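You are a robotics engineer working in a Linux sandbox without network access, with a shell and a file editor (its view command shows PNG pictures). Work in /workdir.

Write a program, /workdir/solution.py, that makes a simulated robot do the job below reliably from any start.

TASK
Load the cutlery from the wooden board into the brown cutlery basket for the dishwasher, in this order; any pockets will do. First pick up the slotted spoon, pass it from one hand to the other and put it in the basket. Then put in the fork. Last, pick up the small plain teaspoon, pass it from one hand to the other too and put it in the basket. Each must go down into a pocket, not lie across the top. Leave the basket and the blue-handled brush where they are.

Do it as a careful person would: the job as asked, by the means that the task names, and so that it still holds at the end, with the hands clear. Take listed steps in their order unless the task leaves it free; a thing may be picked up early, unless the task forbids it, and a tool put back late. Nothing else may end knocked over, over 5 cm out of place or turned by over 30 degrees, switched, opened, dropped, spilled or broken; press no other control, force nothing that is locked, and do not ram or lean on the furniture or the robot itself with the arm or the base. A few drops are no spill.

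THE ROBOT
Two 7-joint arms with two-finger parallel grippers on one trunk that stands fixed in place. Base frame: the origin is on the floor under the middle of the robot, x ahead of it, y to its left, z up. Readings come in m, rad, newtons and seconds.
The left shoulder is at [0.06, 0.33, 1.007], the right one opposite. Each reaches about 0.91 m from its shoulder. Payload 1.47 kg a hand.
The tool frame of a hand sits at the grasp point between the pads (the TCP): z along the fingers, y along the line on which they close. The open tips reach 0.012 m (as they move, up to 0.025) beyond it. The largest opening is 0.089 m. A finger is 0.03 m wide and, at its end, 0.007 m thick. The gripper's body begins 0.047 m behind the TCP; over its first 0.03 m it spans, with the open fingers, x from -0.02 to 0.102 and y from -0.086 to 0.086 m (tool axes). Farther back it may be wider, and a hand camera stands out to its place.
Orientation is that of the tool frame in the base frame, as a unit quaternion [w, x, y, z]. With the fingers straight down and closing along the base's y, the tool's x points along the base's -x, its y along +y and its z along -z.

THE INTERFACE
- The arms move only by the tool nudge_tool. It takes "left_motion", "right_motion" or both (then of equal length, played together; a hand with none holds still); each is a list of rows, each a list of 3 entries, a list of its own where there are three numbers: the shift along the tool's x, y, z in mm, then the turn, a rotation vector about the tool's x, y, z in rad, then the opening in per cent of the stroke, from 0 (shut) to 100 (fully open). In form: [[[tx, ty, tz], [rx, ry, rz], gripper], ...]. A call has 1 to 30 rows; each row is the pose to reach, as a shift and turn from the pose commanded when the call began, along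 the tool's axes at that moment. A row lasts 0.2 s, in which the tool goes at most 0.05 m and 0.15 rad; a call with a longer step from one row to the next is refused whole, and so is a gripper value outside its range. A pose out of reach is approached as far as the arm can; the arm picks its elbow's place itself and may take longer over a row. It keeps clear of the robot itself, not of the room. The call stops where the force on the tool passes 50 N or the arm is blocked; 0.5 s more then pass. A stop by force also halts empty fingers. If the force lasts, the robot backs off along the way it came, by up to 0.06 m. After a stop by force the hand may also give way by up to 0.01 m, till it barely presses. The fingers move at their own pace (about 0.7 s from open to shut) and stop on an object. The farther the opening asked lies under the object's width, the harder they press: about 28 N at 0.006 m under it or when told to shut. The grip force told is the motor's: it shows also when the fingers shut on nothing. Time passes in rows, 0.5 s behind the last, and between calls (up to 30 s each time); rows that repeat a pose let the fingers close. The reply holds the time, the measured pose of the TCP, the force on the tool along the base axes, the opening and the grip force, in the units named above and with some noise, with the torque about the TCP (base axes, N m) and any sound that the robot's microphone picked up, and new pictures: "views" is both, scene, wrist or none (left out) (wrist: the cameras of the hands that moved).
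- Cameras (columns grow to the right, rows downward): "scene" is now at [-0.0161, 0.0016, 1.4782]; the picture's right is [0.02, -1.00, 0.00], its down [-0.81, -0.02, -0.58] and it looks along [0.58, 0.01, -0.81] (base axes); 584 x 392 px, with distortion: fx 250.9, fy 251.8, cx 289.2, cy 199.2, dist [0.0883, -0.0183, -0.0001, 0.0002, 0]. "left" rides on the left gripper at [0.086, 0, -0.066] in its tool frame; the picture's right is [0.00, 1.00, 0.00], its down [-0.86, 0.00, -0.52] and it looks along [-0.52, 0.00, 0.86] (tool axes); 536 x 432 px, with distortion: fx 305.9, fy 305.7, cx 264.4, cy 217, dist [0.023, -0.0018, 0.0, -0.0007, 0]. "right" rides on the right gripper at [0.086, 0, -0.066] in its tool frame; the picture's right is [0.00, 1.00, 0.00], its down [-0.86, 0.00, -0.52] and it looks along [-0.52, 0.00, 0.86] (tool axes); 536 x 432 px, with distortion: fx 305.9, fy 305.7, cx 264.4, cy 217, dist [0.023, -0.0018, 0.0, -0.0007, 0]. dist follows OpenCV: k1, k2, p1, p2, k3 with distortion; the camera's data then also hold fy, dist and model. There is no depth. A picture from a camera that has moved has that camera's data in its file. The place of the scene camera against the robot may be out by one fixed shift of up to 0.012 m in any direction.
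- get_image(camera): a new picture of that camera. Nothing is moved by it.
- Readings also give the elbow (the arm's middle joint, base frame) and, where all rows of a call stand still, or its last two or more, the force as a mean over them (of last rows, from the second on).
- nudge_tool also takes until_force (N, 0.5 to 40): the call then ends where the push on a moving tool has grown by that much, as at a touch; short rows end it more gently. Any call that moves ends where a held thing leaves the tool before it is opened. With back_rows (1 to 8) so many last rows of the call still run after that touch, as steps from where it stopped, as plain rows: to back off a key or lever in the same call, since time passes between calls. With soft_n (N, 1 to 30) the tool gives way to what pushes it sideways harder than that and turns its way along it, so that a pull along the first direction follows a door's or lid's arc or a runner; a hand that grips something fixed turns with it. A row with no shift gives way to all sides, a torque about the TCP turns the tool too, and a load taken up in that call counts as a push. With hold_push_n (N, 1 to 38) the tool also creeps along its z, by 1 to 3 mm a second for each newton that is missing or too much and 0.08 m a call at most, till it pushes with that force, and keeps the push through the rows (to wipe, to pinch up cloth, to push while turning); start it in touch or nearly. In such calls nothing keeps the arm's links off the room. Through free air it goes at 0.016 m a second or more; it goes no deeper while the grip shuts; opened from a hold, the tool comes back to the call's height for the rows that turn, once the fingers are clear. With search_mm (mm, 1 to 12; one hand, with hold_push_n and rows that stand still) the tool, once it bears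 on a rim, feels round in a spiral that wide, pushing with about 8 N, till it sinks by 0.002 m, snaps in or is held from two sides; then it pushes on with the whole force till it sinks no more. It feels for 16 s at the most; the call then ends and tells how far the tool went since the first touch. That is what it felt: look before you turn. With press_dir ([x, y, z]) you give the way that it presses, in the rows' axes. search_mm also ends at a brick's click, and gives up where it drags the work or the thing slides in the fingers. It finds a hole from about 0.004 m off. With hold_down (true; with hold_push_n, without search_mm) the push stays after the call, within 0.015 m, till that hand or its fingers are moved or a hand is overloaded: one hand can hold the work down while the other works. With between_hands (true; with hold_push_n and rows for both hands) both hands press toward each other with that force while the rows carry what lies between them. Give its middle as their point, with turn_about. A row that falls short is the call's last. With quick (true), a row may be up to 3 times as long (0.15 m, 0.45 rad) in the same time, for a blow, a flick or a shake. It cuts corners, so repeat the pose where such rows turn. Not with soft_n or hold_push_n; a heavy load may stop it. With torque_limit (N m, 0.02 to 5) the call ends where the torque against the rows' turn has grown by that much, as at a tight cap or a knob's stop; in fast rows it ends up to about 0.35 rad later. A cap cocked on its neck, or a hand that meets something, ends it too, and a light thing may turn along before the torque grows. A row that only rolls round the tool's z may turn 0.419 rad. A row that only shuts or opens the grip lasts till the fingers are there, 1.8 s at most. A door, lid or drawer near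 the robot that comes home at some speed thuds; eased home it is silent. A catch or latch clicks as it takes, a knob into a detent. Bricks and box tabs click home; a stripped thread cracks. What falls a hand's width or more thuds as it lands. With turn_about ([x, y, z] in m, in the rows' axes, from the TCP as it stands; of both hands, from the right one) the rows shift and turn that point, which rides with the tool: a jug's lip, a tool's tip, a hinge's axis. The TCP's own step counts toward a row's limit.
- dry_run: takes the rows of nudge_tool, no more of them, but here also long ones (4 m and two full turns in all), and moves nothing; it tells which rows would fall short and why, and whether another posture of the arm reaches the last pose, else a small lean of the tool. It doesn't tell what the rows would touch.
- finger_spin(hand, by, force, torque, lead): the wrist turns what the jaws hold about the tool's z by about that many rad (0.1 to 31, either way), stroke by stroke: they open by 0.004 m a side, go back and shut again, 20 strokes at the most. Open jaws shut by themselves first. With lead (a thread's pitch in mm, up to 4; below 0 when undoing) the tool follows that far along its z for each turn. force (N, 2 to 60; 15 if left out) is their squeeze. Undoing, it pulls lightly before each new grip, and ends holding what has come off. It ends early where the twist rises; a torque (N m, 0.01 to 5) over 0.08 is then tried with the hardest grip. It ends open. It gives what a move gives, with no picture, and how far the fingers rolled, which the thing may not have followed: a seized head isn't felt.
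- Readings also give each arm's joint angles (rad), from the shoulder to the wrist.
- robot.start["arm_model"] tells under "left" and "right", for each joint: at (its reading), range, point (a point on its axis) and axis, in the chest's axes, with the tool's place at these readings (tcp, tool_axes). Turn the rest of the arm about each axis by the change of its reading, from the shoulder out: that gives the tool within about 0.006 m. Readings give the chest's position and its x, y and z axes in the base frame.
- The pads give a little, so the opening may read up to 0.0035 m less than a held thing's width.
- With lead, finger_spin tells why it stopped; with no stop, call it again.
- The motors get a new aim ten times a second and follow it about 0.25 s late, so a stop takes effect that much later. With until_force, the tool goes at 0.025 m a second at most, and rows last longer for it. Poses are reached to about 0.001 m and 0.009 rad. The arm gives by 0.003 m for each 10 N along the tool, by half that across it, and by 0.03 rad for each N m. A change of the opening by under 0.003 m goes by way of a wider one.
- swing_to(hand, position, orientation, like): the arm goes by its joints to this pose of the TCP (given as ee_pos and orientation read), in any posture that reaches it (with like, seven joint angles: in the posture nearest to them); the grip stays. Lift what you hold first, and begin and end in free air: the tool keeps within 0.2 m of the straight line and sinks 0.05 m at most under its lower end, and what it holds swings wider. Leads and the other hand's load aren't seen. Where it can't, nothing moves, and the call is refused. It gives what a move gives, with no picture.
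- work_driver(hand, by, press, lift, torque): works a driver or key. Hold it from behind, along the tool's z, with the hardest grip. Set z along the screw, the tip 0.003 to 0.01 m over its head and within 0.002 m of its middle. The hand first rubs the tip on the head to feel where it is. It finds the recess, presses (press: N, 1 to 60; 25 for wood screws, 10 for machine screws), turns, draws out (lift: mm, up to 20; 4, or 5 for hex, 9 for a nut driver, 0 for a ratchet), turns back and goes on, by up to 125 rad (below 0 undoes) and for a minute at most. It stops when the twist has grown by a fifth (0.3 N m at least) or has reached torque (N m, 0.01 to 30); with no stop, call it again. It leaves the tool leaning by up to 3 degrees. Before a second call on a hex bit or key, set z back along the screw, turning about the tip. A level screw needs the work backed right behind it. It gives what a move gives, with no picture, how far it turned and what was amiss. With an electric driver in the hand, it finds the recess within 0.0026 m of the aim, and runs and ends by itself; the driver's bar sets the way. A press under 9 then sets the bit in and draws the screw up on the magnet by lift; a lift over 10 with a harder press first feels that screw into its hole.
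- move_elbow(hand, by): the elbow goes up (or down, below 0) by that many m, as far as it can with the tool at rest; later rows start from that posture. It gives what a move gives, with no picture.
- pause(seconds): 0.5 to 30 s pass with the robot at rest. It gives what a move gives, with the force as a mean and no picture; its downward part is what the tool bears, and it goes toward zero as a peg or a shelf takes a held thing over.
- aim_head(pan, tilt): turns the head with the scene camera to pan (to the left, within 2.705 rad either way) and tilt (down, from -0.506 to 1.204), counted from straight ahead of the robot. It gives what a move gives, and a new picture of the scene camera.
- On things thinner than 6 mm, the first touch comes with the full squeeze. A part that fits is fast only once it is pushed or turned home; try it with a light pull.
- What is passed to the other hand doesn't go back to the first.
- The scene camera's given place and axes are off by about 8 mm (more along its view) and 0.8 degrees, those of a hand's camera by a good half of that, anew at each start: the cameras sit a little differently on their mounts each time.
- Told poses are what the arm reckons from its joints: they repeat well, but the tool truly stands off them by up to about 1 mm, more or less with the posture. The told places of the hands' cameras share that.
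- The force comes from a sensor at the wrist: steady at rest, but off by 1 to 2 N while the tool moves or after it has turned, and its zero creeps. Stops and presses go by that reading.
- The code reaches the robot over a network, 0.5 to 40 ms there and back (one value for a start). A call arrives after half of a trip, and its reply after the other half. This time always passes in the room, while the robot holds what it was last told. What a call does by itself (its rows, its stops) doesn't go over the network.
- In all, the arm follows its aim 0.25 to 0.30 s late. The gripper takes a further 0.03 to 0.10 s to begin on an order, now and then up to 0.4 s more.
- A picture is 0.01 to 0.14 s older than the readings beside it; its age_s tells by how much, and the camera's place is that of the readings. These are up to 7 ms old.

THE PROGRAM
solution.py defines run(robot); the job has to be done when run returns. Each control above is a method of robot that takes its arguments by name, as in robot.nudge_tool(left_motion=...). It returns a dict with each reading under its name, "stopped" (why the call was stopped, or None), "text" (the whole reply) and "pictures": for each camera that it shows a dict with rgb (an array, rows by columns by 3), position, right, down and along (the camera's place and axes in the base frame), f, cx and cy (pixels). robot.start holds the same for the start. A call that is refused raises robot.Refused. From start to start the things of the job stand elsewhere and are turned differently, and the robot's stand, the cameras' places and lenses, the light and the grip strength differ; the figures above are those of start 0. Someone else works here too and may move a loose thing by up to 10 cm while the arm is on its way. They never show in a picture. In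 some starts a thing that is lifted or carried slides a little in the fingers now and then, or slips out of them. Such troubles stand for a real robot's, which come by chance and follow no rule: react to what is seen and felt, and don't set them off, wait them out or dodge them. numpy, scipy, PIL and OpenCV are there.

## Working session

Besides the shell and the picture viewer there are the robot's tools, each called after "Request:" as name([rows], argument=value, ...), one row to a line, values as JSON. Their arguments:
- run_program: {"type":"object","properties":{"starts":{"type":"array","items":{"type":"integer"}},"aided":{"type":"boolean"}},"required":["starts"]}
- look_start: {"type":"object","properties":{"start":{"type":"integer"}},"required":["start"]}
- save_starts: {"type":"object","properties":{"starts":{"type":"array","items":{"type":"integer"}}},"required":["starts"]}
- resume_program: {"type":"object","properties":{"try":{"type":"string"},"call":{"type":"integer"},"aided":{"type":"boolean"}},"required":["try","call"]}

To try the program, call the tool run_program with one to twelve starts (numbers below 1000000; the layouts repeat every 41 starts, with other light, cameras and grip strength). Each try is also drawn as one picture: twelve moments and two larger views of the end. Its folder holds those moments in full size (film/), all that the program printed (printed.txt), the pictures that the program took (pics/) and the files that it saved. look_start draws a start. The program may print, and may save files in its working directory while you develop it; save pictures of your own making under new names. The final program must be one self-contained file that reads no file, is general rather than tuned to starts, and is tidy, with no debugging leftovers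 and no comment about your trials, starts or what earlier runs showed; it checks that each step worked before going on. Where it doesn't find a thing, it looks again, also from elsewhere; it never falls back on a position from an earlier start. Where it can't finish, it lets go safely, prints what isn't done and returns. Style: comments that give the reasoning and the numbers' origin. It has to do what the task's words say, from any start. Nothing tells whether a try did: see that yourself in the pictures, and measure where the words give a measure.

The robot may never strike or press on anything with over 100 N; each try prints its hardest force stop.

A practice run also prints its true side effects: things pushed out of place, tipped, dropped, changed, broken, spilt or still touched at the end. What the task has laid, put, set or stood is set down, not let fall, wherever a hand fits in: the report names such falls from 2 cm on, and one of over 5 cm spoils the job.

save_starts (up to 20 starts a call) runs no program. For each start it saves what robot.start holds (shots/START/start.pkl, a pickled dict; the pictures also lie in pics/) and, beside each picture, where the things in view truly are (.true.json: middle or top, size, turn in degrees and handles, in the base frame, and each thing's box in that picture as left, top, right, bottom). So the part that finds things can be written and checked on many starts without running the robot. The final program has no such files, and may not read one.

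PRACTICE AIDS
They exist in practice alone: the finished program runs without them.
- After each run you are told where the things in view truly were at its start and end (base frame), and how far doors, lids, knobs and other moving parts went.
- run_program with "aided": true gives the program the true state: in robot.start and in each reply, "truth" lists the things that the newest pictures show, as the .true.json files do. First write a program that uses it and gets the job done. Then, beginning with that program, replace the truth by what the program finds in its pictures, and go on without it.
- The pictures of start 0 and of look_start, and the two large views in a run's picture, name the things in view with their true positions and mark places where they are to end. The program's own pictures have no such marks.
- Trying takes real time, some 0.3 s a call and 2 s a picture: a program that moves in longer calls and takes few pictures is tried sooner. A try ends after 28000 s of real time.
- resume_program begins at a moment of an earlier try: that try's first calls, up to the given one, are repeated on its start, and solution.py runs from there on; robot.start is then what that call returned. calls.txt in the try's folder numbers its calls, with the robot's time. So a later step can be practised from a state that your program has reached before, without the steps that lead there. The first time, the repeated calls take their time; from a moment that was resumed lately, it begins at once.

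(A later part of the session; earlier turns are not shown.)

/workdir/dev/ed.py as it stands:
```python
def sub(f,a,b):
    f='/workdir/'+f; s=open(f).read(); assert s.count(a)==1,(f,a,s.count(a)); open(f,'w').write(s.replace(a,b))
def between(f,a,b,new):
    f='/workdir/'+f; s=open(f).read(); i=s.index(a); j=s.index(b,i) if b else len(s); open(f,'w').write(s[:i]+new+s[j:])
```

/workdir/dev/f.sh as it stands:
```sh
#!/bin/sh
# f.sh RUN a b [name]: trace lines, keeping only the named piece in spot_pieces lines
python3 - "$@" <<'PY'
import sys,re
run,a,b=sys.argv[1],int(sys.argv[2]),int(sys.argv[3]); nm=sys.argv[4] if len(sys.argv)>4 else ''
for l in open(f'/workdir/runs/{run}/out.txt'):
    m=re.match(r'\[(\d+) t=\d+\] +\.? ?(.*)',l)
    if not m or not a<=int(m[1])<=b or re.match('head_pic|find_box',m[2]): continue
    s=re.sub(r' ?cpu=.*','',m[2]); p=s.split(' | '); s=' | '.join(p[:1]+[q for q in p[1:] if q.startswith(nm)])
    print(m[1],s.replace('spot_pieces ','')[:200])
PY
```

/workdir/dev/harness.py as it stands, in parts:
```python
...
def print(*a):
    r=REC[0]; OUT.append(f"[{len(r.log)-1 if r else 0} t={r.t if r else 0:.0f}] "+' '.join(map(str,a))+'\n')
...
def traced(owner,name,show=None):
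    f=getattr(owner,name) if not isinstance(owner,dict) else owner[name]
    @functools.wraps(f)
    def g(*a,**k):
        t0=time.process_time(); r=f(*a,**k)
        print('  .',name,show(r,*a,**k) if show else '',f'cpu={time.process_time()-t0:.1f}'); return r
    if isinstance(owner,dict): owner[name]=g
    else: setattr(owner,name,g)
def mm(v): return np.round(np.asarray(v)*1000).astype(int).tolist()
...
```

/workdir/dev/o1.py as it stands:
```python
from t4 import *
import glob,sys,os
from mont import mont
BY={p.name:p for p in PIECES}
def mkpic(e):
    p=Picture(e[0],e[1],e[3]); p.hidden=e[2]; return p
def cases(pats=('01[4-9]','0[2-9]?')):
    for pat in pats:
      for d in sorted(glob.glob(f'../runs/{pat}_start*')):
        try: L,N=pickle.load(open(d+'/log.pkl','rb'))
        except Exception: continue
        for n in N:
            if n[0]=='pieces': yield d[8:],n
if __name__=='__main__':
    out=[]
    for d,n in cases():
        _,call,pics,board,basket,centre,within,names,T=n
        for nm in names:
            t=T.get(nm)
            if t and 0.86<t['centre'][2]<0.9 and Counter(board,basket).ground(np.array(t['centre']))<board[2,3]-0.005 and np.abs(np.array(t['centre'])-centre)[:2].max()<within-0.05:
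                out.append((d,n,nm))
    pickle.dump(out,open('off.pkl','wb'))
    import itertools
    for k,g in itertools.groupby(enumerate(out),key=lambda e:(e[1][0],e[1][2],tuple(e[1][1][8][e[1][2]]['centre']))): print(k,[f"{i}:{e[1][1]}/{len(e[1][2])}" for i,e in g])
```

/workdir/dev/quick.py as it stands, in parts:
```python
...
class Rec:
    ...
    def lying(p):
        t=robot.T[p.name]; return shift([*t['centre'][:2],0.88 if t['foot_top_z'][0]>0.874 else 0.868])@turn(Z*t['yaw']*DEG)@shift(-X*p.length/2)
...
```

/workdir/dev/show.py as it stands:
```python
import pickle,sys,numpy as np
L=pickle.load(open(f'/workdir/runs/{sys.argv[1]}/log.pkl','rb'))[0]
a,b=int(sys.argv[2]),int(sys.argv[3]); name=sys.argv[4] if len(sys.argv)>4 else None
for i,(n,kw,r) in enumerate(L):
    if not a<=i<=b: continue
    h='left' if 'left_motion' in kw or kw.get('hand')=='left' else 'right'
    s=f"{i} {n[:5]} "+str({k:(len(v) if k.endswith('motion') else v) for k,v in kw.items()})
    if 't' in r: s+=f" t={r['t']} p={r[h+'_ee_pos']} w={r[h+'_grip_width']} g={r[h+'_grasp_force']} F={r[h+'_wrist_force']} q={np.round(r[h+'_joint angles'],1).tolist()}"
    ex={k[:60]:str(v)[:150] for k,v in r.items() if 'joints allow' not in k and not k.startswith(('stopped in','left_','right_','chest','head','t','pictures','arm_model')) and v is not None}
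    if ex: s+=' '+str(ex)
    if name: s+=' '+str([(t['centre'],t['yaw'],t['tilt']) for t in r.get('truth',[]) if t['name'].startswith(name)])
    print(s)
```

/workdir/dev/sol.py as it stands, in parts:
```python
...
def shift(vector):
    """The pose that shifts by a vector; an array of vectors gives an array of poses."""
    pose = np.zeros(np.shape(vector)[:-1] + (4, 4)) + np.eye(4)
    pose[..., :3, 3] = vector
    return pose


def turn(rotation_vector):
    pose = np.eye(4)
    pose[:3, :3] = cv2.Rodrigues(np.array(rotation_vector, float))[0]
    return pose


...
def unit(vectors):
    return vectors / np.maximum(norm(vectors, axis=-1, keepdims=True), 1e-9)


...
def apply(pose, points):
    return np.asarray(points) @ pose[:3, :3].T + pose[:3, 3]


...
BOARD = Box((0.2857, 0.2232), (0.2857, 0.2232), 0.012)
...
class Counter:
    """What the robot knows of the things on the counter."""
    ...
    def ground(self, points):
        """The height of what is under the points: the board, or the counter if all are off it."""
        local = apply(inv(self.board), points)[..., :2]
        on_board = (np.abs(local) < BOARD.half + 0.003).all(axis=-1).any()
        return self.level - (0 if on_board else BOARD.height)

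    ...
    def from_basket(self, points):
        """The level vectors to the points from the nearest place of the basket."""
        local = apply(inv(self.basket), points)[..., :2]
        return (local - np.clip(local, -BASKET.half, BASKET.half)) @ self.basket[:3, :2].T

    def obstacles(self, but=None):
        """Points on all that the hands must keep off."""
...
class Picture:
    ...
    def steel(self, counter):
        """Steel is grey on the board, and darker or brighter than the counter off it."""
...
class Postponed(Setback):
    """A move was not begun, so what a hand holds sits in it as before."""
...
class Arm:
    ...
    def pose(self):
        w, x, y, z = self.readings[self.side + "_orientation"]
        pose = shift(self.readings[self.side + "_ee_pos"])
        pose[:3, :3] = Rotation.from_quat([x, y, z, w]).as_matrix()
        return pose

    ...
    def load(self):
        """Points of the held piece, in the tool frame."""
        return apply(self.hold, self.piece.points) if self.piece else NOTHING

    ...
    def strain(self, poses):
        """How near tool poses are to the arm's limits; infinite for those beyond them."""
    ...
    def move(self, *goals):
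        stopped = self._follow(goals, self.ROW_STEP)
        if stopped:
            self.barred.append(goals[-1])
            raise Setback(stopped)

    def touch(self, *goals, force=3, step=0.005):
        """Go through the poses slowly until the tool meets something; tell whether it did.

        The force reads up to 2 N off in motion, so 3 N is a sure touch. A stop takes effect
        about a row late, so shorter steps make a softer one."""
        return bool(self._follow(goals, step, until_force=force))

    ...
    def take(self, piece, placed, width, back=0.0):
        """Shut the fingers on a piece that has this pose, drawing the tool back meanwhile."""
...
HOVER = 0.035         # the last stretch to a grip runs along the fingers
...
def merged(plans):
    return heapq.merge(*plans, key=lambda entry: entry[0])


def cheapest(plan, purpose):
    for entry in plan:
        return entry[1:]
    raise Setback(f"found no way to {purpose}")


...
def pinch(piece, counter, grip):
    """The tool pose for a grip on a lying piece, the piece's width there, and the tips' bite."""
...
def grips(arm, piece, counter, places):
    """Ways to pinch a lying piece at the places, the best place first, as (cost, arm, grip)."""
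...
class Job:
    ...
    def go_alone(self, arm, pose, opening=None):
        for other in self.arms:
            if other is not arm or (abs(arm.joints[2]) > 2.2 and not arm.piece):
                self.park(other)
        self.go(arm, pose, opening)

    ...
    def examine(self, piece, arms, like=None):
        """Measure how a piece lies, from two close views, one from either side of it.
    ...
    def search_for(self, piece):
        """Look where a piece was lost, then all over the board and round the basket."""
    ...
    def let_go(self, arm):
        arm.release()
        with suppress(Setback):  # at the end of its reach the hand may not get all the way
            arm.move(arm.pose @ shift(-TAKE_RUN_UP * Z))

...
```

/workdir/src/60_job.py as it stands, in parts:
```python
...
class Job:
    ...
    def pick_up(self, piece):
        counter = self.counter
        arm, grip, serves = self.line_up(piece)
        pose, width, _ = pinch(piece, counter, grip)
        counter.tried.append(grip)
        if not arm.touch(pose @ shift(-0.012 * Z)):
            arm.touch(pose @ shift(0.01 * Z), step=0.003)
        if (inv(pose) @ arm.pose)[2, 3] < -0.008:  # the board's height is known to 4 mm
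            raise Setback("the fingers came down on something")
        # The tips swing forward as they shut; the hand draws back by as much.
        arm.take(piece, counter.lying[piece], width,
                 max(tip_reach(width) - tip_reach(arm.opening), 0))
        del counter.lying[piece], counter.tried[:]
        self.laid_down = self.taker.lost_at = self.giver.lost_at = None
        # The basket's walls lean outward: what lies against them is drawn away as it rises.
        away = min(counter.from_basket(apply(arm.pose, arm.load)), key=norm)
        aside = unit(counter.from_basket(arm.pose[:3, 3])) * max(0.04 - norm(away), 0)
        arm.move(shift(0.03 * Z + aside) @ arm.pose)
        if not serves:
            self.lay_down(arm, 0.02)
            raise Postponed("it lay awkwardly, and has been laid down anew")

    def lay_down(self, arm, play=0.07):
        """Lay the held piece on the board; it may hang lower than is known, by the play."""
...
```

View /workdir/tmp/m.png

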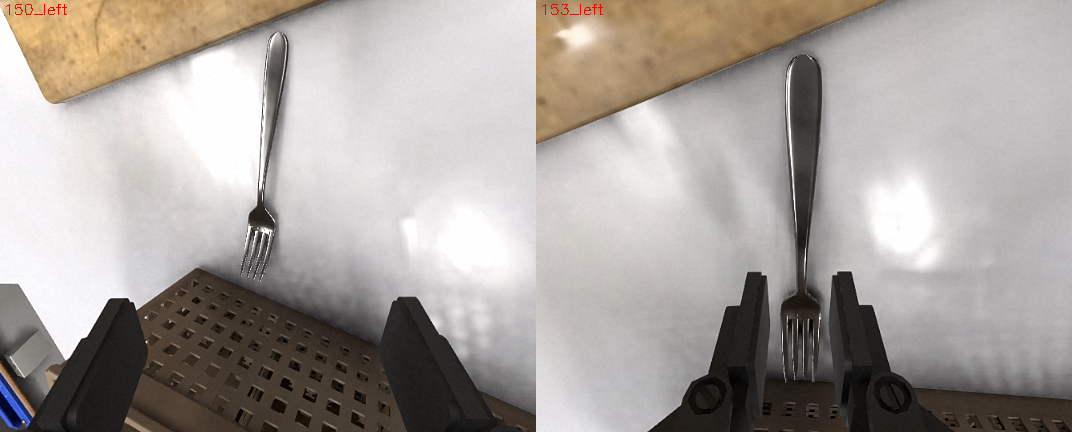

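```bash
cd /workdir; python3 - <<'E'
import pickle,sys,glob,numpy as np
N=0
for d in sorted(glob.glob('/workdir/runs/*_start*')):
    try:
        L=pickle.load(open(d+'/log.pkl','rb'))[0]
        last={}; s=[]
        for i,(n,kw,r) in enumerate(L):
            for t in (r.get('truth') or []):
                if 'board' in t['name'] or 'brush' in t['name'] or 'basket' in t['name']:
                    c=np.array(t.get('centre',t.get('top')))
                    if t['name'] in last and np.linalg.norm(c-last[t['name']])>0.0025: s.append(f"{t['name'][-6:]} {i}:{np.linalg.norm(c-last[t['name']])*1000:.0f}mm")
                    last[t['name']]=c
        N+=bool(last)
    except Exception as e: continue
    if s: print(d[14:],s)
print(N)
E
grep -l -i "someone\|somebody" runs/*/printed.txt runs/*/*.txt | head
```

```text
021_start12 ['basket 220:5mm']
021_start5 ['basket 254:4mm']
023_start84 ['basket 169:5mm']
024_start100 ['basket 130:18mm']
028_start79 ['basket 210:3mm']
030_start76 [' board 131:11mm', ' board 133:95mm', ' brush 149:102mm']
98
```

```bash
cd /workdir; python3 - <<'E'
import sys; sys.path.insert(0,'dev')
from ed import *
sub('src/60_job.py','''        # The basket's walls lean outward: what lies against them is drawn away as it rises.
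        away = min(counter.from_basket(apply(arm.pose, arm.load)), key=norm)
        aside = unit(counter.from_basket(arm.pose[:3, 3])) * max(0.04 - norm(away), 0)
        arm.move(shift(0.03 * Z + aside) @ arm.pose)
        if not serves:
            self.lay_down(arm, 0.02)
            raise Postponed("it lay awkwardly, and has been laid down anew")
''','''        self.lift(arm)
        if not serves:
            self.lay_down(arm, 0.02)
            raise Postponed("it lay awkwardly, and has been laid down anew")

    def lift(self, arm):
        """The basket's walls lean outward, so a piece beside them is drawn away as it rises.
        If that leads onto the board, it first goes straight up, or it would shove the board."""
        counter, start, held = self.counter, arm.pose, apply(arm.pose, arm.load)
        beside = norm(counter.from_basket(held), axis=1).min()
        aside = unit(counter.from_basket(start[:3, 3])) * max(0.04 - beside, 0)
        step = counter.ground(held + aside) - held[:, 2].min()
        if step > BOARD.height / 2:
            arm.move(shift((step + 0.006) * Z) @ start)
        arm.move(shift(aside + (step + 0.03) * Z) @ start)
''')
E
cat dev/x_drop.py; cat dev/x_inj.py; cat dev/mk.sh; cat dev/harness.py 2>/dev/null | head -120; ls dev
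```

```text
# dev: drop each piece over the basket, to see how such falls end
def _put(s,arm):
    c,piece=s.counter,arm.piece
    rng=np.random.default_rng(int(REC[0].t*1000))
    pocket,path=cheapest(lowerings(arm,piece,arm.hold,arm.opening,c),'lower')
    over=(c.basket@path)[0]
    s.turn_upright(arm,over)
    d=unit((arm.pose-over)[:3,3]*[1,1,0])
    g=shift(d*rng.uniform(0.015,0.06)+np.cross(Z,d)*rng.uniform(-0.03,0.03)+Z*rng.uniform(0,0.04))@over
    s.go_alone(arm,g); arm.release(); arm.lost_at=arm.pose[:3,3]
    s.robot.pause(seconds=1.0)
    s.measure_basket(); s.robot.get_image(camera='scene')
    t=REC[0].T[piece.name]; print('DROP',piece.name,'foot',mm(apply(inv(c.basket)@g@inv(over)@c.basket,POCKETS[pocket])),'ends',mm(apply(inv(c.basket),t['centre'])),t['tilt'])
    c.loaded[piece]=pocket
Job.put_in=_put

INJECT[:]=[0.3,1]
#!/bin/sh
cd /workdir && cat src/*.py > dev/sol.py && cat src/*.py dev/harness.py $1 > solution.py && python3 -c "import solution" && rm -rf __pycache__


# ======================= dev harness =======================
import pickle, time, traceback, functools, builtins
OUT=[]; REC=[None]
def print(*a):
    r=REC[0]; OUT.append(f"[{len(r.log)-1 if r else 0} t={r.t if r else 0:.0f}] "+' '.join(map(str,a))+'\n')
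class Rec:
    def __init__(s,r): s._r=r; s.start=r.start; s.Refused=r.Refused; s.log=[('start',{},r.start)]; s.T={}; s.t=0; s.notes=[]; s.note(r.start)
    def note(s,rep):
        for t in rep.get('truth',[]): s.T[t['name']]=t
        s.t=rep.get('t',s.t)
    def __getattr__(s,n):
        f=getattr(s._r,n)
        def g(**kw):
            if n=='nudge_tool': inject(s,kw)
            rep=f(**kw); s.log.append((n,kw,rep)); s.note(rep); return rep
        return g
INJECT=[0.0,0]; JOB=[None]
def inject(s,kw):
    j=JOB[0]; a=j and j.holder()
    if 'rng' not in vars(s): s.rng=np.random.default_rng(int(s.start['pictures']['scene']['rgb'].sum())); s.drops={}
    rows=a and kw.get(a.side+'_motion')
    if rows and len(rows)>7 and 'until_force' not in kw and s.drops.get((a,a.piece),0)<INJECT[1] and s.rng.random()<INJECT[0]:
        k=s.rng.integers(0,len(rows)-3); s.drops[a,a.piece]=s.drops.get((a,a.piece),0)+1
        del rows[k+6:]
        rows+=[list(rows[-1]) for _ in range(min(k+9,30)-len(rows))]
        for r in rows[k:-3]: r[2]=100*(a.opening+0.012)/STROKE
        print('INJECT',a.side,k)
_ji=Job.__init__
def _jinit(s,r): _ji(s,r); JOB[0]=s
Job.__init__=_jinit
def traced(owner,name,show=None):
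    f=getattr(owner,name) if not isinstance(owner,dict) else owner[name]
    @functools.wraps(f)
    def g(*a,**k):
        t0=time.process_time(); r=f(*a,**k)
        print('  .',name,show(r,*a,**k) if show else '',f'cpu={time.process_time()-t0:.1f}'); return r
    if isinstance(owner,dict): owner[name]=g
    else: setattr(owner,name,g)
def mm(v): return np.round(np.asarray(v)*1000).astype(int).tolist()
def pstr(P): return f"{mm(P[:3,3])} yaw {yaw_of(P[:,0])/DEG:.1f}"
def _pieces(r,job,pics,centre,within):
    import copy
    c=job.counter
    REC[0].notes.append(('pieces',len(REC[0].log)-1,[(p.data,p.pose,p.hidden,p._cast) for p in pics],c.board.copy(),c.basket.copy(),centre,within,[p.name for p in PIECES if p not in c.loaded],copy.deepcopy(REC[0].T)))
    s=f"views {len(pics)}"
    for p,P in r.items():
        t=REC[0].T.get(p.name); m=apply(P,p.middle)
        s+=f" | {p.name[:4]} {mm(m)} yaw {yaw_of(P[:,0])/DEG:.0f} pitch {np.arcsin(P[2,0])/DEG:.0f} roll {np.arctan2(P[2,1],P[2,2])/DEG:.0f}"
        if t: s+=f" err {mm(m-t['centre'])} {wrap(yaw_of(P[:,0])-t['yaw']*DEG)/DEG:.0f} tilt {t['tilt']}"
    return s
_pi=Picture.__init__
def _pinit(s,data,pose,cast): _pi(s,data,pose,cast); s._cast=cast
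Picture.__init__=_pinit
traced(globals(),'find_box',lambda r,*a:f"{pstr(r[0])} seen {r[1]:.2f}")
traced(Job,'spot_pieces',_pieces)
traced(Job,'survey',lambda r,j:f"board {pstr(j.counter.board)} basket {pstr(j.counter.basket)} TRUE {[(t['centre'],t['yaw']) for n,t in REC[0].T.items() if 'board' in n or 'basket' in n]}")
traced(Job,'choose_grip',lambda r,j,p:f"{r[0].side} place {r[1].place} side/lean/cant {np.round(np.array(r[1][1:4])/DEG).tolist()} play {r[1].play}")
traced(Arm,'take',lambda r,a,p,*x:f"{a.side} {p.name} w={a.opening*1000:.1f} at {mm(a.pose[:3,3])}")
traced(Arm,'touch',lambda r,a,*g,**k:f"{a.side} hit={r} left {mm((inv(a.pose)@g[-1])[:3,3])} w={a.opening*1000:.1f}")
for n in ('pass_over','lay_down','turn_upright'): traced(Job,n)
traced(Arm,'drag',lambda r,a,s,**k:f'{mm(s)} at {mm(a.pose[:3,3])} z {np.round(a.pose[:3,2],2)} x {np.round(a.pose[:3,0],2)}')
traced(Job,'put_in',lambda r,j,a:str({p.name:k for p,k in j.counter.loaded.items()}))
def _mb(r,j):
    REC[0].notes.append(('basket',len(REC[0].log)-1,(r.data,r.pose,r.hidden,r._cast),j.counter.basket.copy(),{p.name:k for p,k in j.counter.loaded.items()})); return ''
traced(Job,'measure_basket',_mb)
traced(Job,'still_lies',lambda r,*a:str(r))
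def _hp(r,j,rep):
    if j.counter: REC[0].notes.append(('head',len(REC[0].log)-1,(r.data,r.pose,r.hidden,r._cast),j.counter.basket.copy()))
    return ''
traced(Job,'head_picture',_hp)
_run=run
def run(robot):
    REC[0]=robot=Rec(robot)
    try: _run(robot)
    except Exception: print(traceback.format_exc())
    finally:
        print('END cpu',round(time.process_time()))
        pickle.dump((robot.log,robot.notes),open('log.pkl','wb')); open('out.txt','w').write(''.join(OUT))
a1.py
b1.py
b2.py
b3.py
base0.py
bm.py
c1.py
cal4.pkl
calib.py
cam.py
data.py
ed.py
f.sh
h1.py
harness.py
j1.py
mk.sh
mont.py
o1.py
o2.py
o3.py
o4.py
o5.py
o6.py
o7.py
off.pkl
p1.py
p2.py
pairs.pkl
q1.pkl
q1.py
q2.py
q3.py
q4.pkl
q4.py
q5.py
q6.pkl
q6.py
q7.py
quick.py
r1.py
r2.py
show.py
sl.py
sol.py
sum.py
t1.py
t2.py
t3.py
t4.py
t5.py
thr.pkl
v1.py
v1_final.py
v2.py
x_drop.py
x_inj.py
x_wall.py
```

```bash
cd /workdir; python3 - <<'E'
import sys; sys.path.insert(0,'dev')
from ed import *
between('src/60_job.py','    def lift(self, arm):','    def lay_down','''    def lift(self, arm):
        """The basket's walls lean outward, so a piece beside them is drawn away as it rises.

        The board slides at 3 N, so a piece beside it must not catch its edge: it is over that
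        before it is drawn there, and it goes on up by as much as its free end may sag."""
        counter, start, held = self.counter, arm.pose, apply(arm.pose, arm.load)
        beside = norm(counter.from_basket(held), axis=1).min()
        aside = unit(counter.from_basket(start[:3, 3])) * max(0.04 - beside, 0)
        off_board = held[:, 2].min() < counter.level - BOARD.height / 2
        if off_board and counter.ground(held + aside) == counter.level:
            arm.move(shift(1.5 * BOARD.height * Z) @ start)
        arm.move(shift(aside + (0.07 if off_board else 0.03) * Z) @ start)

''')
E
grep -n -B3 -A18 "def lift" src/60_job.py; cat dev/x_wall.py; sh dev/mk.sh
```

```text
286-            self.lay_down(arm, 0.02)
287-            raise Postponed("it lay awkwardly, and has been laid down anew")
288-
289:    def lift(self, arm):
290-        """The basket's walls lean outward, so a piece beside them is drawn away as it rises.
291-
292-        The board slides at 3 N, so a piece beside it must not catch its edge: it is over that
293-        before it is drawn there, and it goes on up by as much as its free end may sag."""
294-        counter, start, held = self.counter, arm.pose, apply(arm.pose, arm.load)
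295-        beside = norm(counter.from_basket(held), axis=1).min()
296-        aside = unit(counter.from_basket(start[:3, 3])) * max(0.04 - beside, 0)
297-        off_board = held[:, 2].min() < counter.level - BOARD.height / 2
298-        if off_board and counter.ground(held + aside) == counter.level:
299-            arm.move(shift(1.5 * BOARD.height * Z) @ start)
300-        arm.move(shift(aside + (0.07 if off_board else 0.03) * Z) @ start)
301-
302-    def lay_down(self, arm, play=0.07):
303-        """Lay the held piece on the board; it may hang lower than is known, by the play."""
304-        piece = arm.piece
305-        arms = [self.giver if self.awaits_passing(piece) else self.taker]
306-        pose, = cheapest(rests(arm, arms, self.counter, FULL_LEAN * (piece in self.passed)),
307-                         "lay it down")

# dev: lay each piece along the basket's wall once, to test drawing it out
_put0=Job.put_in; DONE=set()
def _put(s,arm):
    c,piece=s.counter,arm.piece
    if piece in DONE: return _put0(s,arm)
    DONE.add(piece); rng=np.random.default_rng(int(REC[0].t*1000))
    s.lay_down(arm)
    raise Postponed('WALL')
def _wall(s,piece):
    # grip across, lay parallel to the wall at 8 cm, then push it to the wall with open fingers
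    c=s.counter; arm=s.taker; rng=np.random.default_rng(int(REC[0].t*1000))
    s.examine(piece,s.arms)
    arm,grip=cheapest(merged(grips(a,piece,c,piece.necks) for a in [s.taker]),'g')
    s.examine(piece,[arm]); pose,w,_=pinch(piece,c,grip)
    s.go_alone(arm,pose@shift(-HOVER*Z),w+grip.play); arm.touch(pose@shift(0.01*Z),force=3,step=0.003)
    arm.take(piece,c.lying.pop(piece),w,0.001); arm.move(shift(0.03*Z)@arm.pose)
    n=c.basket[:3,1]*np.sign(c.basket[:3,1]@(c.board-c.basket)[:3,3]); a=c.basket[:3,0]
    spot=c.basket[:3,3]+n*0.155; spot[2]=c.level-0.012
    P=[shift(spot)@turn(Z*yaw_of(a*k))@shift(-piece.middle*[1,0,0])@inv(arm.hold) for k in(1,-1)]
    P=min(P,key=lambda p:arm.strain(p)+rng.random()*0.5)
    s.go_alone(arm,shift(0.03*Z)@P); arm.touch(shift(-0.01*Z)@P,force=3); s.let_go(arm)
    T=shift(spot+n*0.035+0.002*Z)@fingers_down(yaw_of(-n),50*DEG)@shift([0.85*PAD_HALF,0,-tip_reach(0.06)])
    T2=shift(spot+n*0.035+0.002*Z)@fingers_down(yaw_of(n),-25*DEG)@shift([-0.85*PAD_HALF,0,-tip_reach(0.06)])
    T=min((T2,T),key=arm.strain)
    s.go_alone(arm,shift(0.03*Z)@T,0.06); arm.touch(shift(-0.01*Z)@T,force=3); arm.move(shift(0.001*Z)@arm.pose)
    d=(arm.pose-c.basket)[:3,3]@n-0.074-0.03-rng.uniform(0,0.012)
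    arm.touch(shift(-n*d)@arm.pose,force=3); arm.move(shift(n*0.05+0.03*Z)@arm.pose)
    arm.lost_at=arm.pose[:3,3]+n*0.03
_load=Job.load_next
def _ld(s):
    piece=s.to_do[0]
    if piece not in DONE:
        if piece not in s.counter.lying: s.search_for(piece)
        _wall(s,piece); DONE.add(piece); s.passed.add(piece)
        s.robot.get_image(camera='scene'); t=REC[0].T[piece.name]; print('WALL',piece.name,mm(apply(inv(s.counter.basket),t['centre'])),t['yaw'],t['tilt'])
    _load(s)
Job.load_next=_ld
```

Request:
run_program(starts=[76], aided=true)

```text
start 76: the program ran to its end; ended at 244 s after 135 calls; force stops 0; side effects: none; picture: runs/031_start76/film.png
truly, at the start (base frame, m): slotted spoon middle [0.423, -0.339, 0.89], turned 67.0 degrees; cutlery basket middle [0.593, 0.253, 0.934], turned -116.0 degrees; fork middle [0.615, -0.149, 0.89], turned -98.0 degrees; teaspoon middle [0.57, -0.36, 0.887], turned 0.0 degrees
truly, at the end (base frame, m): slotted spoon middle [0.548, 0.241, 0.951], turned -164.0 degrees; cutlery basket middle [0.593, 0.253, 0.934], turned -116.0 degrees; fork middle [0.71, 0.17, 0.959], turned 63.0 degrees; teaspoon middle [0.551, 0.331, 0.936], turned -81.0 degrees
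truly, parts that move: right bench cupboard door turns from 0 (shut) to 108 (open) degrees: 0 at the start, 0 to 0 on the way, 0 at the end; top bench drawer unit drawer slides from 0 (shut) to 475 (open) mm: 0 at the start, 0 to 0 on the way, 0 at the end; second bench drawer unit drawer slides from 0 (shut) to 475 (open) mm: 0 at the start, 0 to 0 on the way, 0 at the end
```

```bash
cd /workdir; cat > dev/x_gap.py <<'E'

# dev: lay each piece at the board's edge on the basket's side once
DONE=set()
def _gap(s,piece):
    c=s.counter; rng=np.random.default_rng(int(REC[0].t*1000))
    arm,grip=cheapest(merged(grips(a,piece,c,piece.necks) for a in s.arms),'g')
    s.examine(piece,[arm]); s.examine(piece,[arm]); pose,w,_=pinch(piece,c,grip)
    s.go_alone(arm,pose@shift(-HOVER*Z),w+grip.play); arm.touch(pose@shift(0.01*Z),force=3,step=0.003)
    arm.take(piece,c.lying[piece],w,0.001); del c.lying[piece]; arm.move(shift(0.03*Z)@arm.pose)
    k=np.sign(c.board[:3,0]@(c.basket-c.board)[:3,3]); best=[]; obs=c.obstacles()
    mode=rng.choice(['end','end','along','across'])
    for _ in range(150):
        h=rng.uniform(-0.7,0.7)+np.pi*rng.integers(2) if mode!='along' else np.pi/2+rng.uniform(-0.2,0.2)+np.pi*rng.integers(2)
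        L=turn(Z*h)@shift(-piece.middle*[1,0,0]); x=(k*apply(L,piece.points)[:,0]).min()
        gap=rng.uniform(0.002,0.008) if mode!='across' else -rng.uniform(0.01,0.06)
        P=c.board@shift([k*(BOARD.half[0]+gap-x),rng.uniform(-0.13,0.13),-0.012*(mode!='across')])@L
        d=norm(c.from_basket(apply(P,piece.points)),axis=1).min(); T=P@inv(arm.hold)
        if d>0.002 and arm.strain(T)<1.5 and arm.gap(T,0.04,obs)>0.008: best.append((d,T))
    if not best: print('GAP none'); s.lay_down(arm); return
    d,T=min(best,key=lambda e:e[0])
    s.go_alone(arm,shift(0.04*Z)@T); arm.touch(shift(-0.01*Z)@T,force=2); s.let_go(arm)
    arm.lost_at=arm.pose[:3,3]; print('GAP',mode,piece.name,mm(d))
_load=Job.load_next
def _ld(s):
    piece=s.to_do[0]
    if piece not in DONE:
        if piece not in s.counter.lying: s.search_for(piece)
        _gap(s,piece); DONE.add(piece)
        if REC[0].t%1<0.5: s.passed.add(piece) if piece.to_pass else 0
    _load(s)
Job.load_next=_ld
traced(Job,'lift',lambda r,j,a:f"at {mm(a.pose[:3,3])} F={a.readings[a.side+'_wrist_force']}")
E
sh dev/mk.sh dev/x_gap.py
```

```text
(no output)
```

Request:
run_program(starts=[76,3,8,14,19,22,27,33], aided=true)

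```text
start 76: the program ran to its end; ended at 344 s after 183 calls; force stops 0; side effects: none; picture: runs/032_start76/film.png
truly, at the start (base frame, m): slotted spoon middle [0.423, -0.339, 0.89], turned 67.0 degrees; cutlery basket middle [0.593, 0.253, 0.934], turned -116.0 degrees; fork middle [0.615, -0.149, 0.89], turned -98.0 degrees; teaspoon middle [0.57, -0.36, 0.887], turned 0.0 degrees
truly, at the end (base frame, m): slotted spoon middle [0.643, 0.023, 0.878], turned -121.0 degrees; cutlery basket middle [0.593, 0.253, 0.934], turned -116.0 degrees; fork middle [0.615, -0.149, 0.89], turned -98.0 degrees; teaspoon middle [0.57, -0.36, 0.887], turned 0.0 degrees
truly, parts that move: right bench cupboard door turns from 0 (shut) to 108 (open) degrees: 0 at the start, 0 to 0 on the way, 0 at the end

start 3: the program ran to its end; ended at 113 s after 66 calls; force stops 0; side effects: none; picture: runs/032_start3/film.png
truly, at the start (base frame, m): slotted spoon middle [0.587, -0.244, 0.89], turned 153.0 degrees; cutlery basket middle [0.585, 0.101, 0.934], turned 79.0 degrees; fork middle [0.641, -0.099, 0.89], turned -6.0 degrees; teaspoon middle [0.62, -0.359, 0.887], turned 0.0 degrees
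truly, at the end (base frame, m): slotted spoon middle [0.638, -0.226, 0.89], turned 140.0 degrees; cutlery basket middle [0.585, 0.101, 0.934], turned 79.0 degrees; fork middle [0.641, -0.099, 0.89], turned -6.0 degrees; teaspoon middle [0.62, -0.359, 0.887], turned 0.0 degrees; large wooden board middle [0.64, -0.349, 0.874], turned -90.0 degrees; dish brush middle [0.64, -0.479, 0.9], turned 0.0 degrees
truly, parts that move: right bench cupboard door turns from 0 (shut) to 108 (open) degrees: 0 at the start, 0 to 0 on the way, 0 at the end

start 8: the program ran to its end; ended at 482 s after 259 calls; force stops 0; side effects: none; picture: runs/032_start8/film.png
truly, at the start (base frame, m): slotted spoon middle [0.495, 0.07, 0.89], turned -9.0 degrees; cutlery basket middle [0.572, 0.528, 0.934], turned 49.0 degrees; fork middle [0.605, 0.214, 0.89], turned 154.0 degrees; teaspoon middle [0.62, -0.041, 0.887], turned 0.0 degrees
truly, at the end (base frame, m): slotted spoon middle [0.573, 0.466, 0.948], turned -9.0 degrees; cutlery basket middle [0.572, 0.528, 0.934], turned 49.0 degrees; fork middle [0.571, 0.592, 0.943], turned 160.0 degrees; teaspoon middle [0.495, 0.64, 0.938], turned 143.0 degrees
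truly, parts that move: top bench drawer unit drawer slides from 0 (shut) to 475 (open) mm: 0 at the start, 0 to 0 on the way, 0 at the end; left bench cupboard door turns from 0 (shut) to 108 (open) degrees: 0 at the start, 0 to 0 on the way, 0 at the end; second bench drawer unit drawer slides from 0 (shut) to 475 (open) mm: 0 at the start, 0 to 0 on the way, 0 at the end

start 14: the program ran to its end; ended at 416 s after 252 calls; force stops 0; side effects: none; picture: runs/032_start14/film.png
truly, at the start (base frame, m): slotted spoon middle [0.679, -0.111, 0.89], turned -175.0 degrees; cutlery basket middle [0.633, 0.431, 0.934], turned 22.0 degrees; fork middle [0.51, 0.025, 0.89], turned -74.0 degrees; teaspoon middle [0.673, -0.17, 0.887], turned 0.0 degrees
truly, at the end (base frame, m): slotted spoon middle [0.656, 0.301, 0.954], turned -125.0 degrees; cutlery basket middle [0.633, 0.431, 0.934], turned 22.0 degrees; fork middle [0.546, 0.121, 0.884], turned -128.0 degrees; teaspoon middle [0.673, -0.17, 0.887], turned 0.0 degrees
truly, parts that move: left bench cupboard door turns from 0 (shut) to 108 (open) degrees: 0 at the start, 0 to 0 on the way, 0 at the end; top bench drawer unit drawer slides from 0 (shut) to 475 (open) mm: 0 at the start, 0 to 0 on the way, 0 at the end; second bench drawer unit drawer slides from 0 (shut) to 475 (open) mm: 0 at the start, 0 to 0 on the way, 0 at the end

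start 19: the program ran to its end; ended at 908 s after 499 calls; force stops 0; side effects: none; picture: runs/032_start19/film.png
truly, at the start (base frame, m): slotted spoon middle [0.585, -0.203, 0.89], turned -149.0 degrees; cutlery basket middle [0.655, 0.293, 0.934], turned -75.0 degrees; fork middle [0.593, -0.109, 0.89], turned -180.0 degrees; teaspoon middle [0.62, -0.33, 0.887], turned 0.0 degrees
truly, at the end (base frame, m): slotted spoon middle [0.695, 0.314, 0.967], turned 113.0 degrees; cutlery basket middle [0.655, 0.293, 0.934], turned -75.0 degrees; fork middle [0.622, 0.247, 0.938], turned 45.0 degrees; teaspoon middle [0.505, 0.282, 0.94], turned 103.0 degrees
truly, parts that move: right bench cupboard door turns from 0 (shut) to 108 (open) degrees: 0 at the start, 0 to 0 on the way, 0 at the end; top bench drawer unit drawer slides from 0 (shut) to 475 (open) mm: 0 at the start, 0 to 0 on the way, 0 at the end; left bench cupboard door turns from 0 (shut) to 108 (open) degrees: 0 at the start, 0 to 0 on the way, 0 at the end; red stop button slides from 0 (shut) to 4 (open) mm: -0 at the start, -0 to -0 on the way, -0 at the end; green wash button slides from 0 (shut) to 4 (open) mm: -0 at the start, -0 to -0 on the way, -0 at the end; belt switch turns from 0 (shut) to 50 (open) degrees: 0 at the start, 0 to 0 on the way, 0 at the end; second bench drawer unit drawer slides from 0 (shut) to 475 (open) mm: 0 at the start, 0 to 0 on the way, 0 at the end; main switch turns from 0 (shut) to 90 (open) degrees: 0 at the start, 0 to 0 on the way, 0 at the end

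start 22: the program ran to its end; ended at 509 s after 260 calls; force stops 0; side effects: none; picture: runs/032_start22/film.png
truly, at the start (base frame, m): slotted spoon middle [0.528, -0.172, 0.89], turned 151.0 degrees; cutlery basket middle [0.575, 0.277, 0.934], turned -125.0 degrees; fork middle [0.556, -0.052, 0.89], turned -4.0 degrees; teaspoon middle [0.57, -0.268, 0.887], turned 0.0 degrees
truly, at the end (base frame, m): slotted spoon middle [0.556, 0.094, 0.878], turned -140.0 degrees; cutlery basket middle [0.576, 0.278, 0.934], turned -125.0 degrees; fork middle [0.545, -0.03, 0.89], turned 11.0 degrees; teaspoon middle [0.57, -0.268, 0.887], turned 0.0 degrees
truly, parts that move: right bench cupboard door turns from 0 (shut) to 108 (open) degrees: 0 at the start, 0 to 0 on the way, 0 at the end; top bench drawer unit drawer slides from 0 (shut) to 475 (open) mm: 0 at the start, 0 to 0 on the way, 0 at the end; left bench cupboard door turns from 0 (shut) to 108 (open) degrees: 0 at the start, 0 to 0 on the way, 0 at the end

start 27: the program ran to its end; ended at 789 s after 413 calls; force stops 0; side effects: slotted spoon was let fall 5 cm into its place; picture: runs/032_start27/film.png
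truly, at the start (base frame, m): slotted spoon middle [0.47, -0.255, 0.89], turned -92.0 degrees; cutlery basket middle [0.606, 0.354, 0.934], turned -104.0 degrees; fork middle [0.636, 0.119, 0.89], turned 168.0 degrees; teaspoon middle [0.62, -0.141, 0.887], turned 0.0 degrees; large wooden board middle [0.64, -0.131, 0.874], turned -90.0 degrees
truly, at the end (base frame, m): slotted spoon middle [0.631, 0.365, 0.963], turned 4.0 degrees; cutlery basket middle [0.606, 0.354, 0.934], turned -104.0 degrees; fork middle [0.588, 0.382, 0.956], turned -55.0 degrees; teaspoon middle [0.458, 0.356, 0.938], turned -100.0 degrees
truly, parts that move: top bench drawer unit drawer slides from 0 (shut) to 475 (open) mm: 0 at the start, 0 to 0 on the way, 0 at the end; right bench cupboard door turns from 0 (shut) to 108 (open) degrees: 0 at the start, 0 to 0 on the way, 0 at the end; left bench cupboard door turns from 0 (shut) to 108 (open) degrees: 0 at the start, 0 to 0 on the way, 0 at the end; red stop button slides from 0 (shut) to 4 (open) mm: -0 at the start, -0 to -0 on the way, -0 at the end; green wash button slides from 0 (shut) to 4 (open) mm: -0 at the start, -0 to -0 on the way, -0 at the end; belt switch turns from 0 (shut) to 50 (open) degrees: 0 at the start, 0 to 0 on the way, 0 at the end; main switch turns from 0 (shut) to 90 (open) degrees: 0 at the start, 0 to 0 on the way, 0 at the end; second bench drawer unit drawer slides from 0 (shut) to 475 (open) mm: 0 at the start, 0 to 0 on the way, 0 at the end

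start 33: the program ran to its end; ended at 487 s after 283 calls; force stops 0; side effects: none; picture: runs/032_start33/film.png
truly, at the start (base frame, m): slotted spoon middle [0.69, -0.265, 0.89], turned 13.0 degrees; cutlery basket middle [0.625, 0.122, 0.934], turned -53.0 degrees; fork middle [0.564, -0.147, 0.89], turned -175.0 degrees; teaspoon middle [0.67, -0.404, 0.887], turned 0.0 degrees
truly, at the end (base frame, m): slotted spoon middle [0.669, 0.12, 0.952], turned 4.0 degrees; cutlery basket middle [0.625, 0.122, 0.934], turned -53.0 degrees; fork middle [0.602, 0.041, 0.943], turned -90.0 degrees; teaspoon middle [0.644, 0.17, 0.94], turned 100.0 degrees
truly, parts that move: right bench cupboard door turns from 0 (shut) to 108 (open) degrees: 0 at the start, 0 to 0 on the way, 0 at the end; left bench cupboard door turns from 0 (shut) to 108 (open) degrees: 0 at the start, 0 to 0 on the way, 0 at the end; top bench drawer unit drawer slides from 0 (shut) to 475 (open) mm: 0 at the start, 0 to 0 on the way, 0 at the end
```

```bash
cd /workdir; for s in 76 3 14 22 27 19; do echo "== $s"; grep -v "  \. " runs/032_start$s/out.txt | cut -c1-150 | head -40; done
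```

```text
== 76
[50 t=85] GAP end slotted spoon 5
[73 t=132] slotted spoon: it is not where it was
[94 t=175] slotted spoon: it is not where it was
[115 t=212] slotted spoon: it is not where it was
[136 t=254] slotted spoon: it is not where it was
[157 t=294] slotted spoon: it is not where it was
[179 t=334] slotted spoon: it is not where it was
[183 t=344] Not done: loading the slotted spoon, the fork, the teaspoon
[183 t=344] END cpu 102
== 3
[45 t=76] GAP none
[66 t=113] slotted spoon: found no way to lay it down
[66 t=113] slotted spoon: found no way to lay it down
[66 t=113] slotted spoon: found no way to lay it down
[66 t=113] slotted spoon: found no way to lay it down
[66 t=113] slotted spoon: found no way to lay it down
[66 t=113] slotted spoon: found no way to lay it down
[66 t=113] withdrawing: found no way to lay it down
[66 t=113] withdrawing: found no way to lay it down
[66 t=113] withdrawing: found no way to lay it down
[66 t=113] withdrawing: found no way to lay it down
[66 t=113] withdrawing: found no way to lay it down
[66 t=113] withdrawing: found no way to lay it down
[66 t=113] Not done: loading the slotted spoon, the fork, the teaspoon
[66 t=113] END cpu 26
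== 14
[43 t=72] GAP none
[75 t=140] slotted spoon: in the basket
[91 t=165] fork: the left hand shut on nothing
[112 t=193] fork: it slipped out of the left hand
[137 t=241] fork: it is not where it was
[164 t=280] fork: it is not where it was
[185 t=313] fork: it is not where it was
[206 t=344] fork: it is not where it was
[227 t=377] fork: it is not where it was
[248 t=409] fork: it is not where it was
[252 t=416] Not done: loading the fork, the teaspoon
[252 t=416] END cpu 92
== 22
[49 t=83] GAP along slotted spoon 9
[84 t=158] slotted spoon: it lay awkwardly, and has been laid down anew
[99 t=195] slotted spoon: it slipped out of the left hand
[128 t=251] slotted spoon: it slipped out of the left hand
[144 t=280] slotted spoon: it is not where it was
[165 t=322] slotted spoon: it is not where it was
[186 t=361] slotted spoon: it is not where it was
[208 t=404] slotted spoon: it is not where it was
[230 t=444] slotted spoon: it is not where it was
[256 t=499] slotted spoon: it is not where it was
[260 t=509] Not done: loading the slotted spoon, the fork, the teaspoon
[260 t=509] END cpu 152
== 27
[45 t=74] GAP none
[72 t=130] slotted spoon: it slipped out of the left hand
[140 t=263] slotted spoon: not confirmed; it fell over the basket and lies nowhere else
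[160 t=300] GAP none
[191 t=360] fork: in the basket
[215 t=396] GAP across teaspoon 37
[248 t=452] teaspoon: it slipped out of the left hand
[281 t=508] teaspoon: it lay awkwardly, and has been laid down anew
[299 t=551] teaspoon: it slipped out of the left hand
[335 t=611] teaspoon: it lay awkwardly, and has been laid down anew
[353 t=672] teaspoon: it slipped out of the left hand
[386 t=729] teaspoon: it lay awkwardly, and has been laid down anew
[411 t=784] teaspoon: in the basket
[413 t=789] END cpu 214
== 19
[49 t=83] GAP end slotted spoon 10
[83 t=153] slotted spoon: it slipped out of the left hand
[123 t=236] slotted spoon: no hand fitted round it
[142 t=274] slotted spoon: it lay awkwardly, and has been laid down anew
[163 t=314] slotted spoon: it slipped out of the left hand
[212 t=403] slotted spoon: it slipped out of the left hand
[243 t=457] slotted spoon: it slipped out of the left hand
[285 t=541] slotted spoon: in the basket
[309 t=582] GAP end fork 22
[362 t=662] fork: it lay awkwardly, and has been laid down anew
[392 t=719] fork: in the basket
[416 t=754] GAP end teaspoon 58
[470 t=844] teaspoon: it lay awkwardly, and has been laid down anew
[496 t=902] teaspoon: in the basket
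[499 t=908] END cpu 226
```

```bash
cd /workdir; sh dev/f.sh 032_start76 50 96 slot; echo; sh dev/f.sh 032_start14 110 165 fork; echo; sh dev/f.sh 032_start22 128 166 slot; echo;  sh dev/f.sh 032_start27 45 74 slot; python3 dev/show.py 032_start27 60 73 | cut -c1-220; cat dev/q7.py | head -40
```

```text
50 GAP end slotted spoon 5
56 views 1 | slot [643, 26, 875] yaw -121 pitch 0 roll 0 err [0, 3, -3] 0 tilt 0
65 views 2 | slot [642, 24, 870] yaw -121 pitch 5 roll -179 err [-1, 1, -8] -0 tilt 0
65 choose_grip left place 0.048 side/lean/cant [0.0, -12.0, 0.0] play 0.018
73 views 2
73 slotted spoon: it is not where it was
80 views 1 | slot [642, 23, 874] yaw -121 pitch 0 roll 0 err [-1, 0, -4] 0 tilt 0
86 views 2 | slot [641, 24, 873] yaw -121 pitch -0 roll 1 err [-2, 1, -5] 0 tilt 0
86 choose_grip left place 0.096 side/lean/cant [0.0, 0.0, 0.0] play 0.018
94 views 2
94 slotted spoon: it is not where it was

112 fork: it slipped out of the left hand
119 views 1 | fork [548, 122, 874] yaw -130 pitch -0 roll -180 err [2, 1, -10] -2 tilt 114
129 views 2 | fork [548, 122, 884] yaw -131 pitch 1 roll 1 err [2, 1, 0] -3 tilt 114
137 views 2
137 fork: it is not where it was
142 views 1 | fork [551, 124, 874] yaw -130 pitch -0 roll 180 err [5, 3, -10] -2 tilt 114
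150 views 2 | fork [548, 122, 884] yaw -131 pitch 1 roll 1 err [2, 1, 0] -3 tilt 114
158 views 2 | fork [548, 122, 888] yaw -128 pitch 6 roll 103 err [2, 1, 4] -0 tilt 114
164 views 2
164 fork: it is not where it was

128 slotted spoon: it slipped out of the left hand
131 views 1 | slot [557, 94, 875] yaw -140 pitch 0 roll 0 err [1, 0, -3] 0 tilt 0
137 views 2 | slot [557, 94, 874] yaw -140 pitch -1 roll 0 err [1, 0, -4] -0 tilt 0
137 choose_grip left place 0.096 side/lean/cant [0.0, 0.0, 0.0] play 0.018
144 views 2
144 slotted spoon: it is not where it was
149 views 1 | slot [557, 100, 875] yaw -140 pitch 0 roll 0 err [1, 6, -3] 0 tilt 0
157 views 2 | slot [556, 96, 876] yaw -140 pitch -2 roll 0 err [0, 2, -2] 0 tilt 0
157 choose_grip left place 0.096 side/lean/cant [0.0, 0.0, 0.0] play 0.018
165 views 2
165 slotted spoon: it is not where it was

45 GAP none
48 touch right hit=True left [0, 0, 14] w=10.4
50 lay_down 
50 choose_grip left place 0.048 side/lean/cant [0.0, 12.0, 0.0] play 0.018
59 views 2 | slot [634, -10, 887] yaw -40 pitch -1 roll 1 err [-1, 1, -3] 0 tilt 0
59 choose_grip left place 0.048 side/lean/cant [0.0, 25.0, 0.0] play 0.018
62 still_lies True
63 touch left hit=False left [1, 1, -1] w=34.1
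64 touch left hit=True left [1, 0, 14] w=34.1
65 take left slotted spoon w=18.7 at [596, 22, 910]
66 lift at [596, 22, 939] F=[0.1, -0.1, -0.7]
68 turn_upright 
72 slotted spoon: it slipped out of the left hand
60 dry_r {'left_motion': 6} {'every row is in reach': ''}
61 nudge {'left_motion': 6} t=110.3 p=[0.5869, 0.0276, 0.9392] w=0.0341 g=0.1 F=[1.6, 2.2, 1.5] q=[0.2, 0.2, 0.3, 2.0, 0.0, 0.5, -0.2]
62 get_i {'camera': 'left'}
63 nudge {'left_motion': 5, 'until_force': 3} t=112.4 p=[0.5946, 0.0246, 0.9155] w=0.0341 g=0.1 F=[0.0, 0.1, 0.2] q=[0.2, 0.3, 0.3, 2.0, -0.0, 0.4, -0.2]
64 nudge {'left_motion': 8, 'until_force': 3} t=113.9 p=[0.5969, 0.0215, 0.9088] w=0.0341 g=0.0 F=[-0.1, 0.0, 0.2] q=[0.2, 0.3, 0.3, 2.0, -0.0, 0.4, -0.2] {'stopped': "stopped in row 5 (left hand): the force on the tool 
65 nudge {'left_motion': 5} t=115.6 p=[0.5963, 0.022, 0.9098] w=0.0187 g=26.3 F=[0.0, -0.2, 0.6] q=[0.2, 0.3, 0.3, 2.0, -0.0, 0.4, -0.2]
66 nudge {'left_motion': 1} t=116.5 p=[0.5959, 0.0219, 0.9393] w=0.0185 g=25.5 F=[0.1, -0.1, -0.7] q=[0.2, 0.3, 0.3, 2.0, 0.0, 0.5, -0.2]
67 dry_r {'left_motion': 21} {'every row is in reach': ''}
68 nudge {'left_motion': 21} t=121.5 p=[0.5846, 0.1068, 1.0635] w=0.0161 g=26.2 F=[-1.9, -0.4, -2.1] q=[0.7, 0.7, 0.2, 1.1, -1.0, 2.0, -1.1]
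69 dry_r {'left_motion': 9} {'every row is in reach': ''}
70 nudge {'left_motion': 10} t=124.3 p=[0.6429, 0.3055, 1.1729] w=0.0161 g=25.8 F=[-1.6, -0.6, -2.1] q=[0.4, 0.4, 0.1, 1.2, -1.0, 1.7, -1.4]
71 get_i {'camera': 'scene'}
72 nudge {'left_motion': 25, 'until_force': 2} t=130.3 p=[0.6425, 0.2973, 1.0533] w=0.0 g=20.1 F=[-0.1, 0.0, 0.0] q=[0.4, 0.4, 0.1, 1.5, -1.0, 1.6, -1.2] {'stopped': 'stopped in row 25 (left hand): the held thing left th
73 nudge {'left_motion': 2} t=131.5 p=[0.6425, 0.2973, 1.0533] w=0.0179 g=0.0 F=[-0.2, 0.1, 0.2] q=[0.4, 0.4, 0.1, 1.5, -1.0, 1.6, -1.2]
import pickle,numpy as np
R=pickle.load(open('q6.pkl','rb'))
for nv in(2,1):
  for kind in('real','phantom'):
    S=[r for r in R if r['nv']==nv and r['kind']==kind]; print(nv,kind,len(S))
    F={'l0':[r['l0'] for r in S],'ag':[r['ag'] for r in S]}
    for t in(0.25,0.35,0.5): F[f'drop{t}']=[r['l0']-max(r['sh'][t]) for r in S]; F[f'mean{t}']=[r['l0']-np.mean(r['sh'][t]) for r in S]
    for k,v in F.items(): print('    ',k,np.percentile(v,[0,5,25,50,75,95,100]).round(2))
```

```bash
cd /workdir; cat dev/q4.py | head -60; cat > dev/ev.py <<'E'
import sys,pickle; sys.path.insert(0,'/workdir/dev')
from sol import *
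def case(run,call):
    N=pickle.load(open(f'/workdir/runs/{run}/log.pkl','rb'))[1]
    n=[n for n in N if n[0]=='pieces' and n[1]==call][0]
    pics=[]
    for d,p,h,c in n[2]:
        P=Picture(d,p,c); P.hidden=h; pics.append(P)
    return pics,Counter(n[3],n[4]),n
if __name__=='__main__':
    rows=[]
    for a in sys.argv[1:]:
        run,call=a.split(':'); pics,c,n=case(run,int(call)); r=[]
        for P in pics:
            e=P.steel(c); im=np.uint8(np.dstack([np.nan_to_num(e)*255]*3)); im[np.isnan(e)]=(0,0,120)
            r+=[np.uint8(P.data['rgb']),im]
        rows.append(np.hstack(r))
    im=np.vstack(rows); cv2.imwrite('/workdir/tmp/m.png',cv2.resize(im,None,fx=0.7,fy=0.7,interpolation=cv2.INTER_AREA)[...,::-1])
E
python3 dev/ev.py 032_start76:73 032_start14:137 032_start22:144
```

```text
from o1 import *
import multiprocessing as mp
# every guess over threshold, for all three pieces, in every logged look that has off-board ground in view
def work(d):
    try: L,N=pickle.load(open(d+'/log.pkl','rb'))
    except Exception: return []
    out=[]; first=None
    for n in N:
        if n[0]=='basket' and first is None: first=mkpic(n[2])
        if n[0]!='pieces' or first is None: continue
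        _,call,pics,board,basket,centre,within,names,T=n
        c=Counter(board,basket)
        if len(pics)==2 and c.ground(centre)==c.level: continue
        P=[mkpic(e) for e in pics]; views=[(p,p.steel(c)) for p in P]; old=(first,first.steel(c))
        cen=np.r_[centre[:2],c.ground(centre)]
        for pc in PIECES:
            for s,_,pose in piece_guesses(pc,views,cen,within):
                m=apply(pose,pc.middle)
                if c.ground(m)==c.level: continue
                near=min(((norm(m[:2]-T[k]['centre'][:2]),k) for k in BY if k in T and T[k]['centre'][2]<0.915),default=(9,''))
                out.append((d[8:],call,len(pics),pc.name,s,m,np.degrees(np.arccos(pose[2,2])),near,likeness(pc,pose,*old),min(norm(m[:2]-[0.06,y]) for y in(.33,-.33)),norm(c.from_basket(m)),T[near[1]]['tilt'] if near[1] else None))
    return out
if __name__=='__main__':
    cv2.setNumThreads(1)
    with mp.Pool(2) as p: R=sum(p.map(work,sorted(glob.glob('../runs/019_start*')+glob.glob('../runs/02?_start*')),1),[])
    pickle.dump(R,open('q4.pkl','wb')); print(len(R))
```

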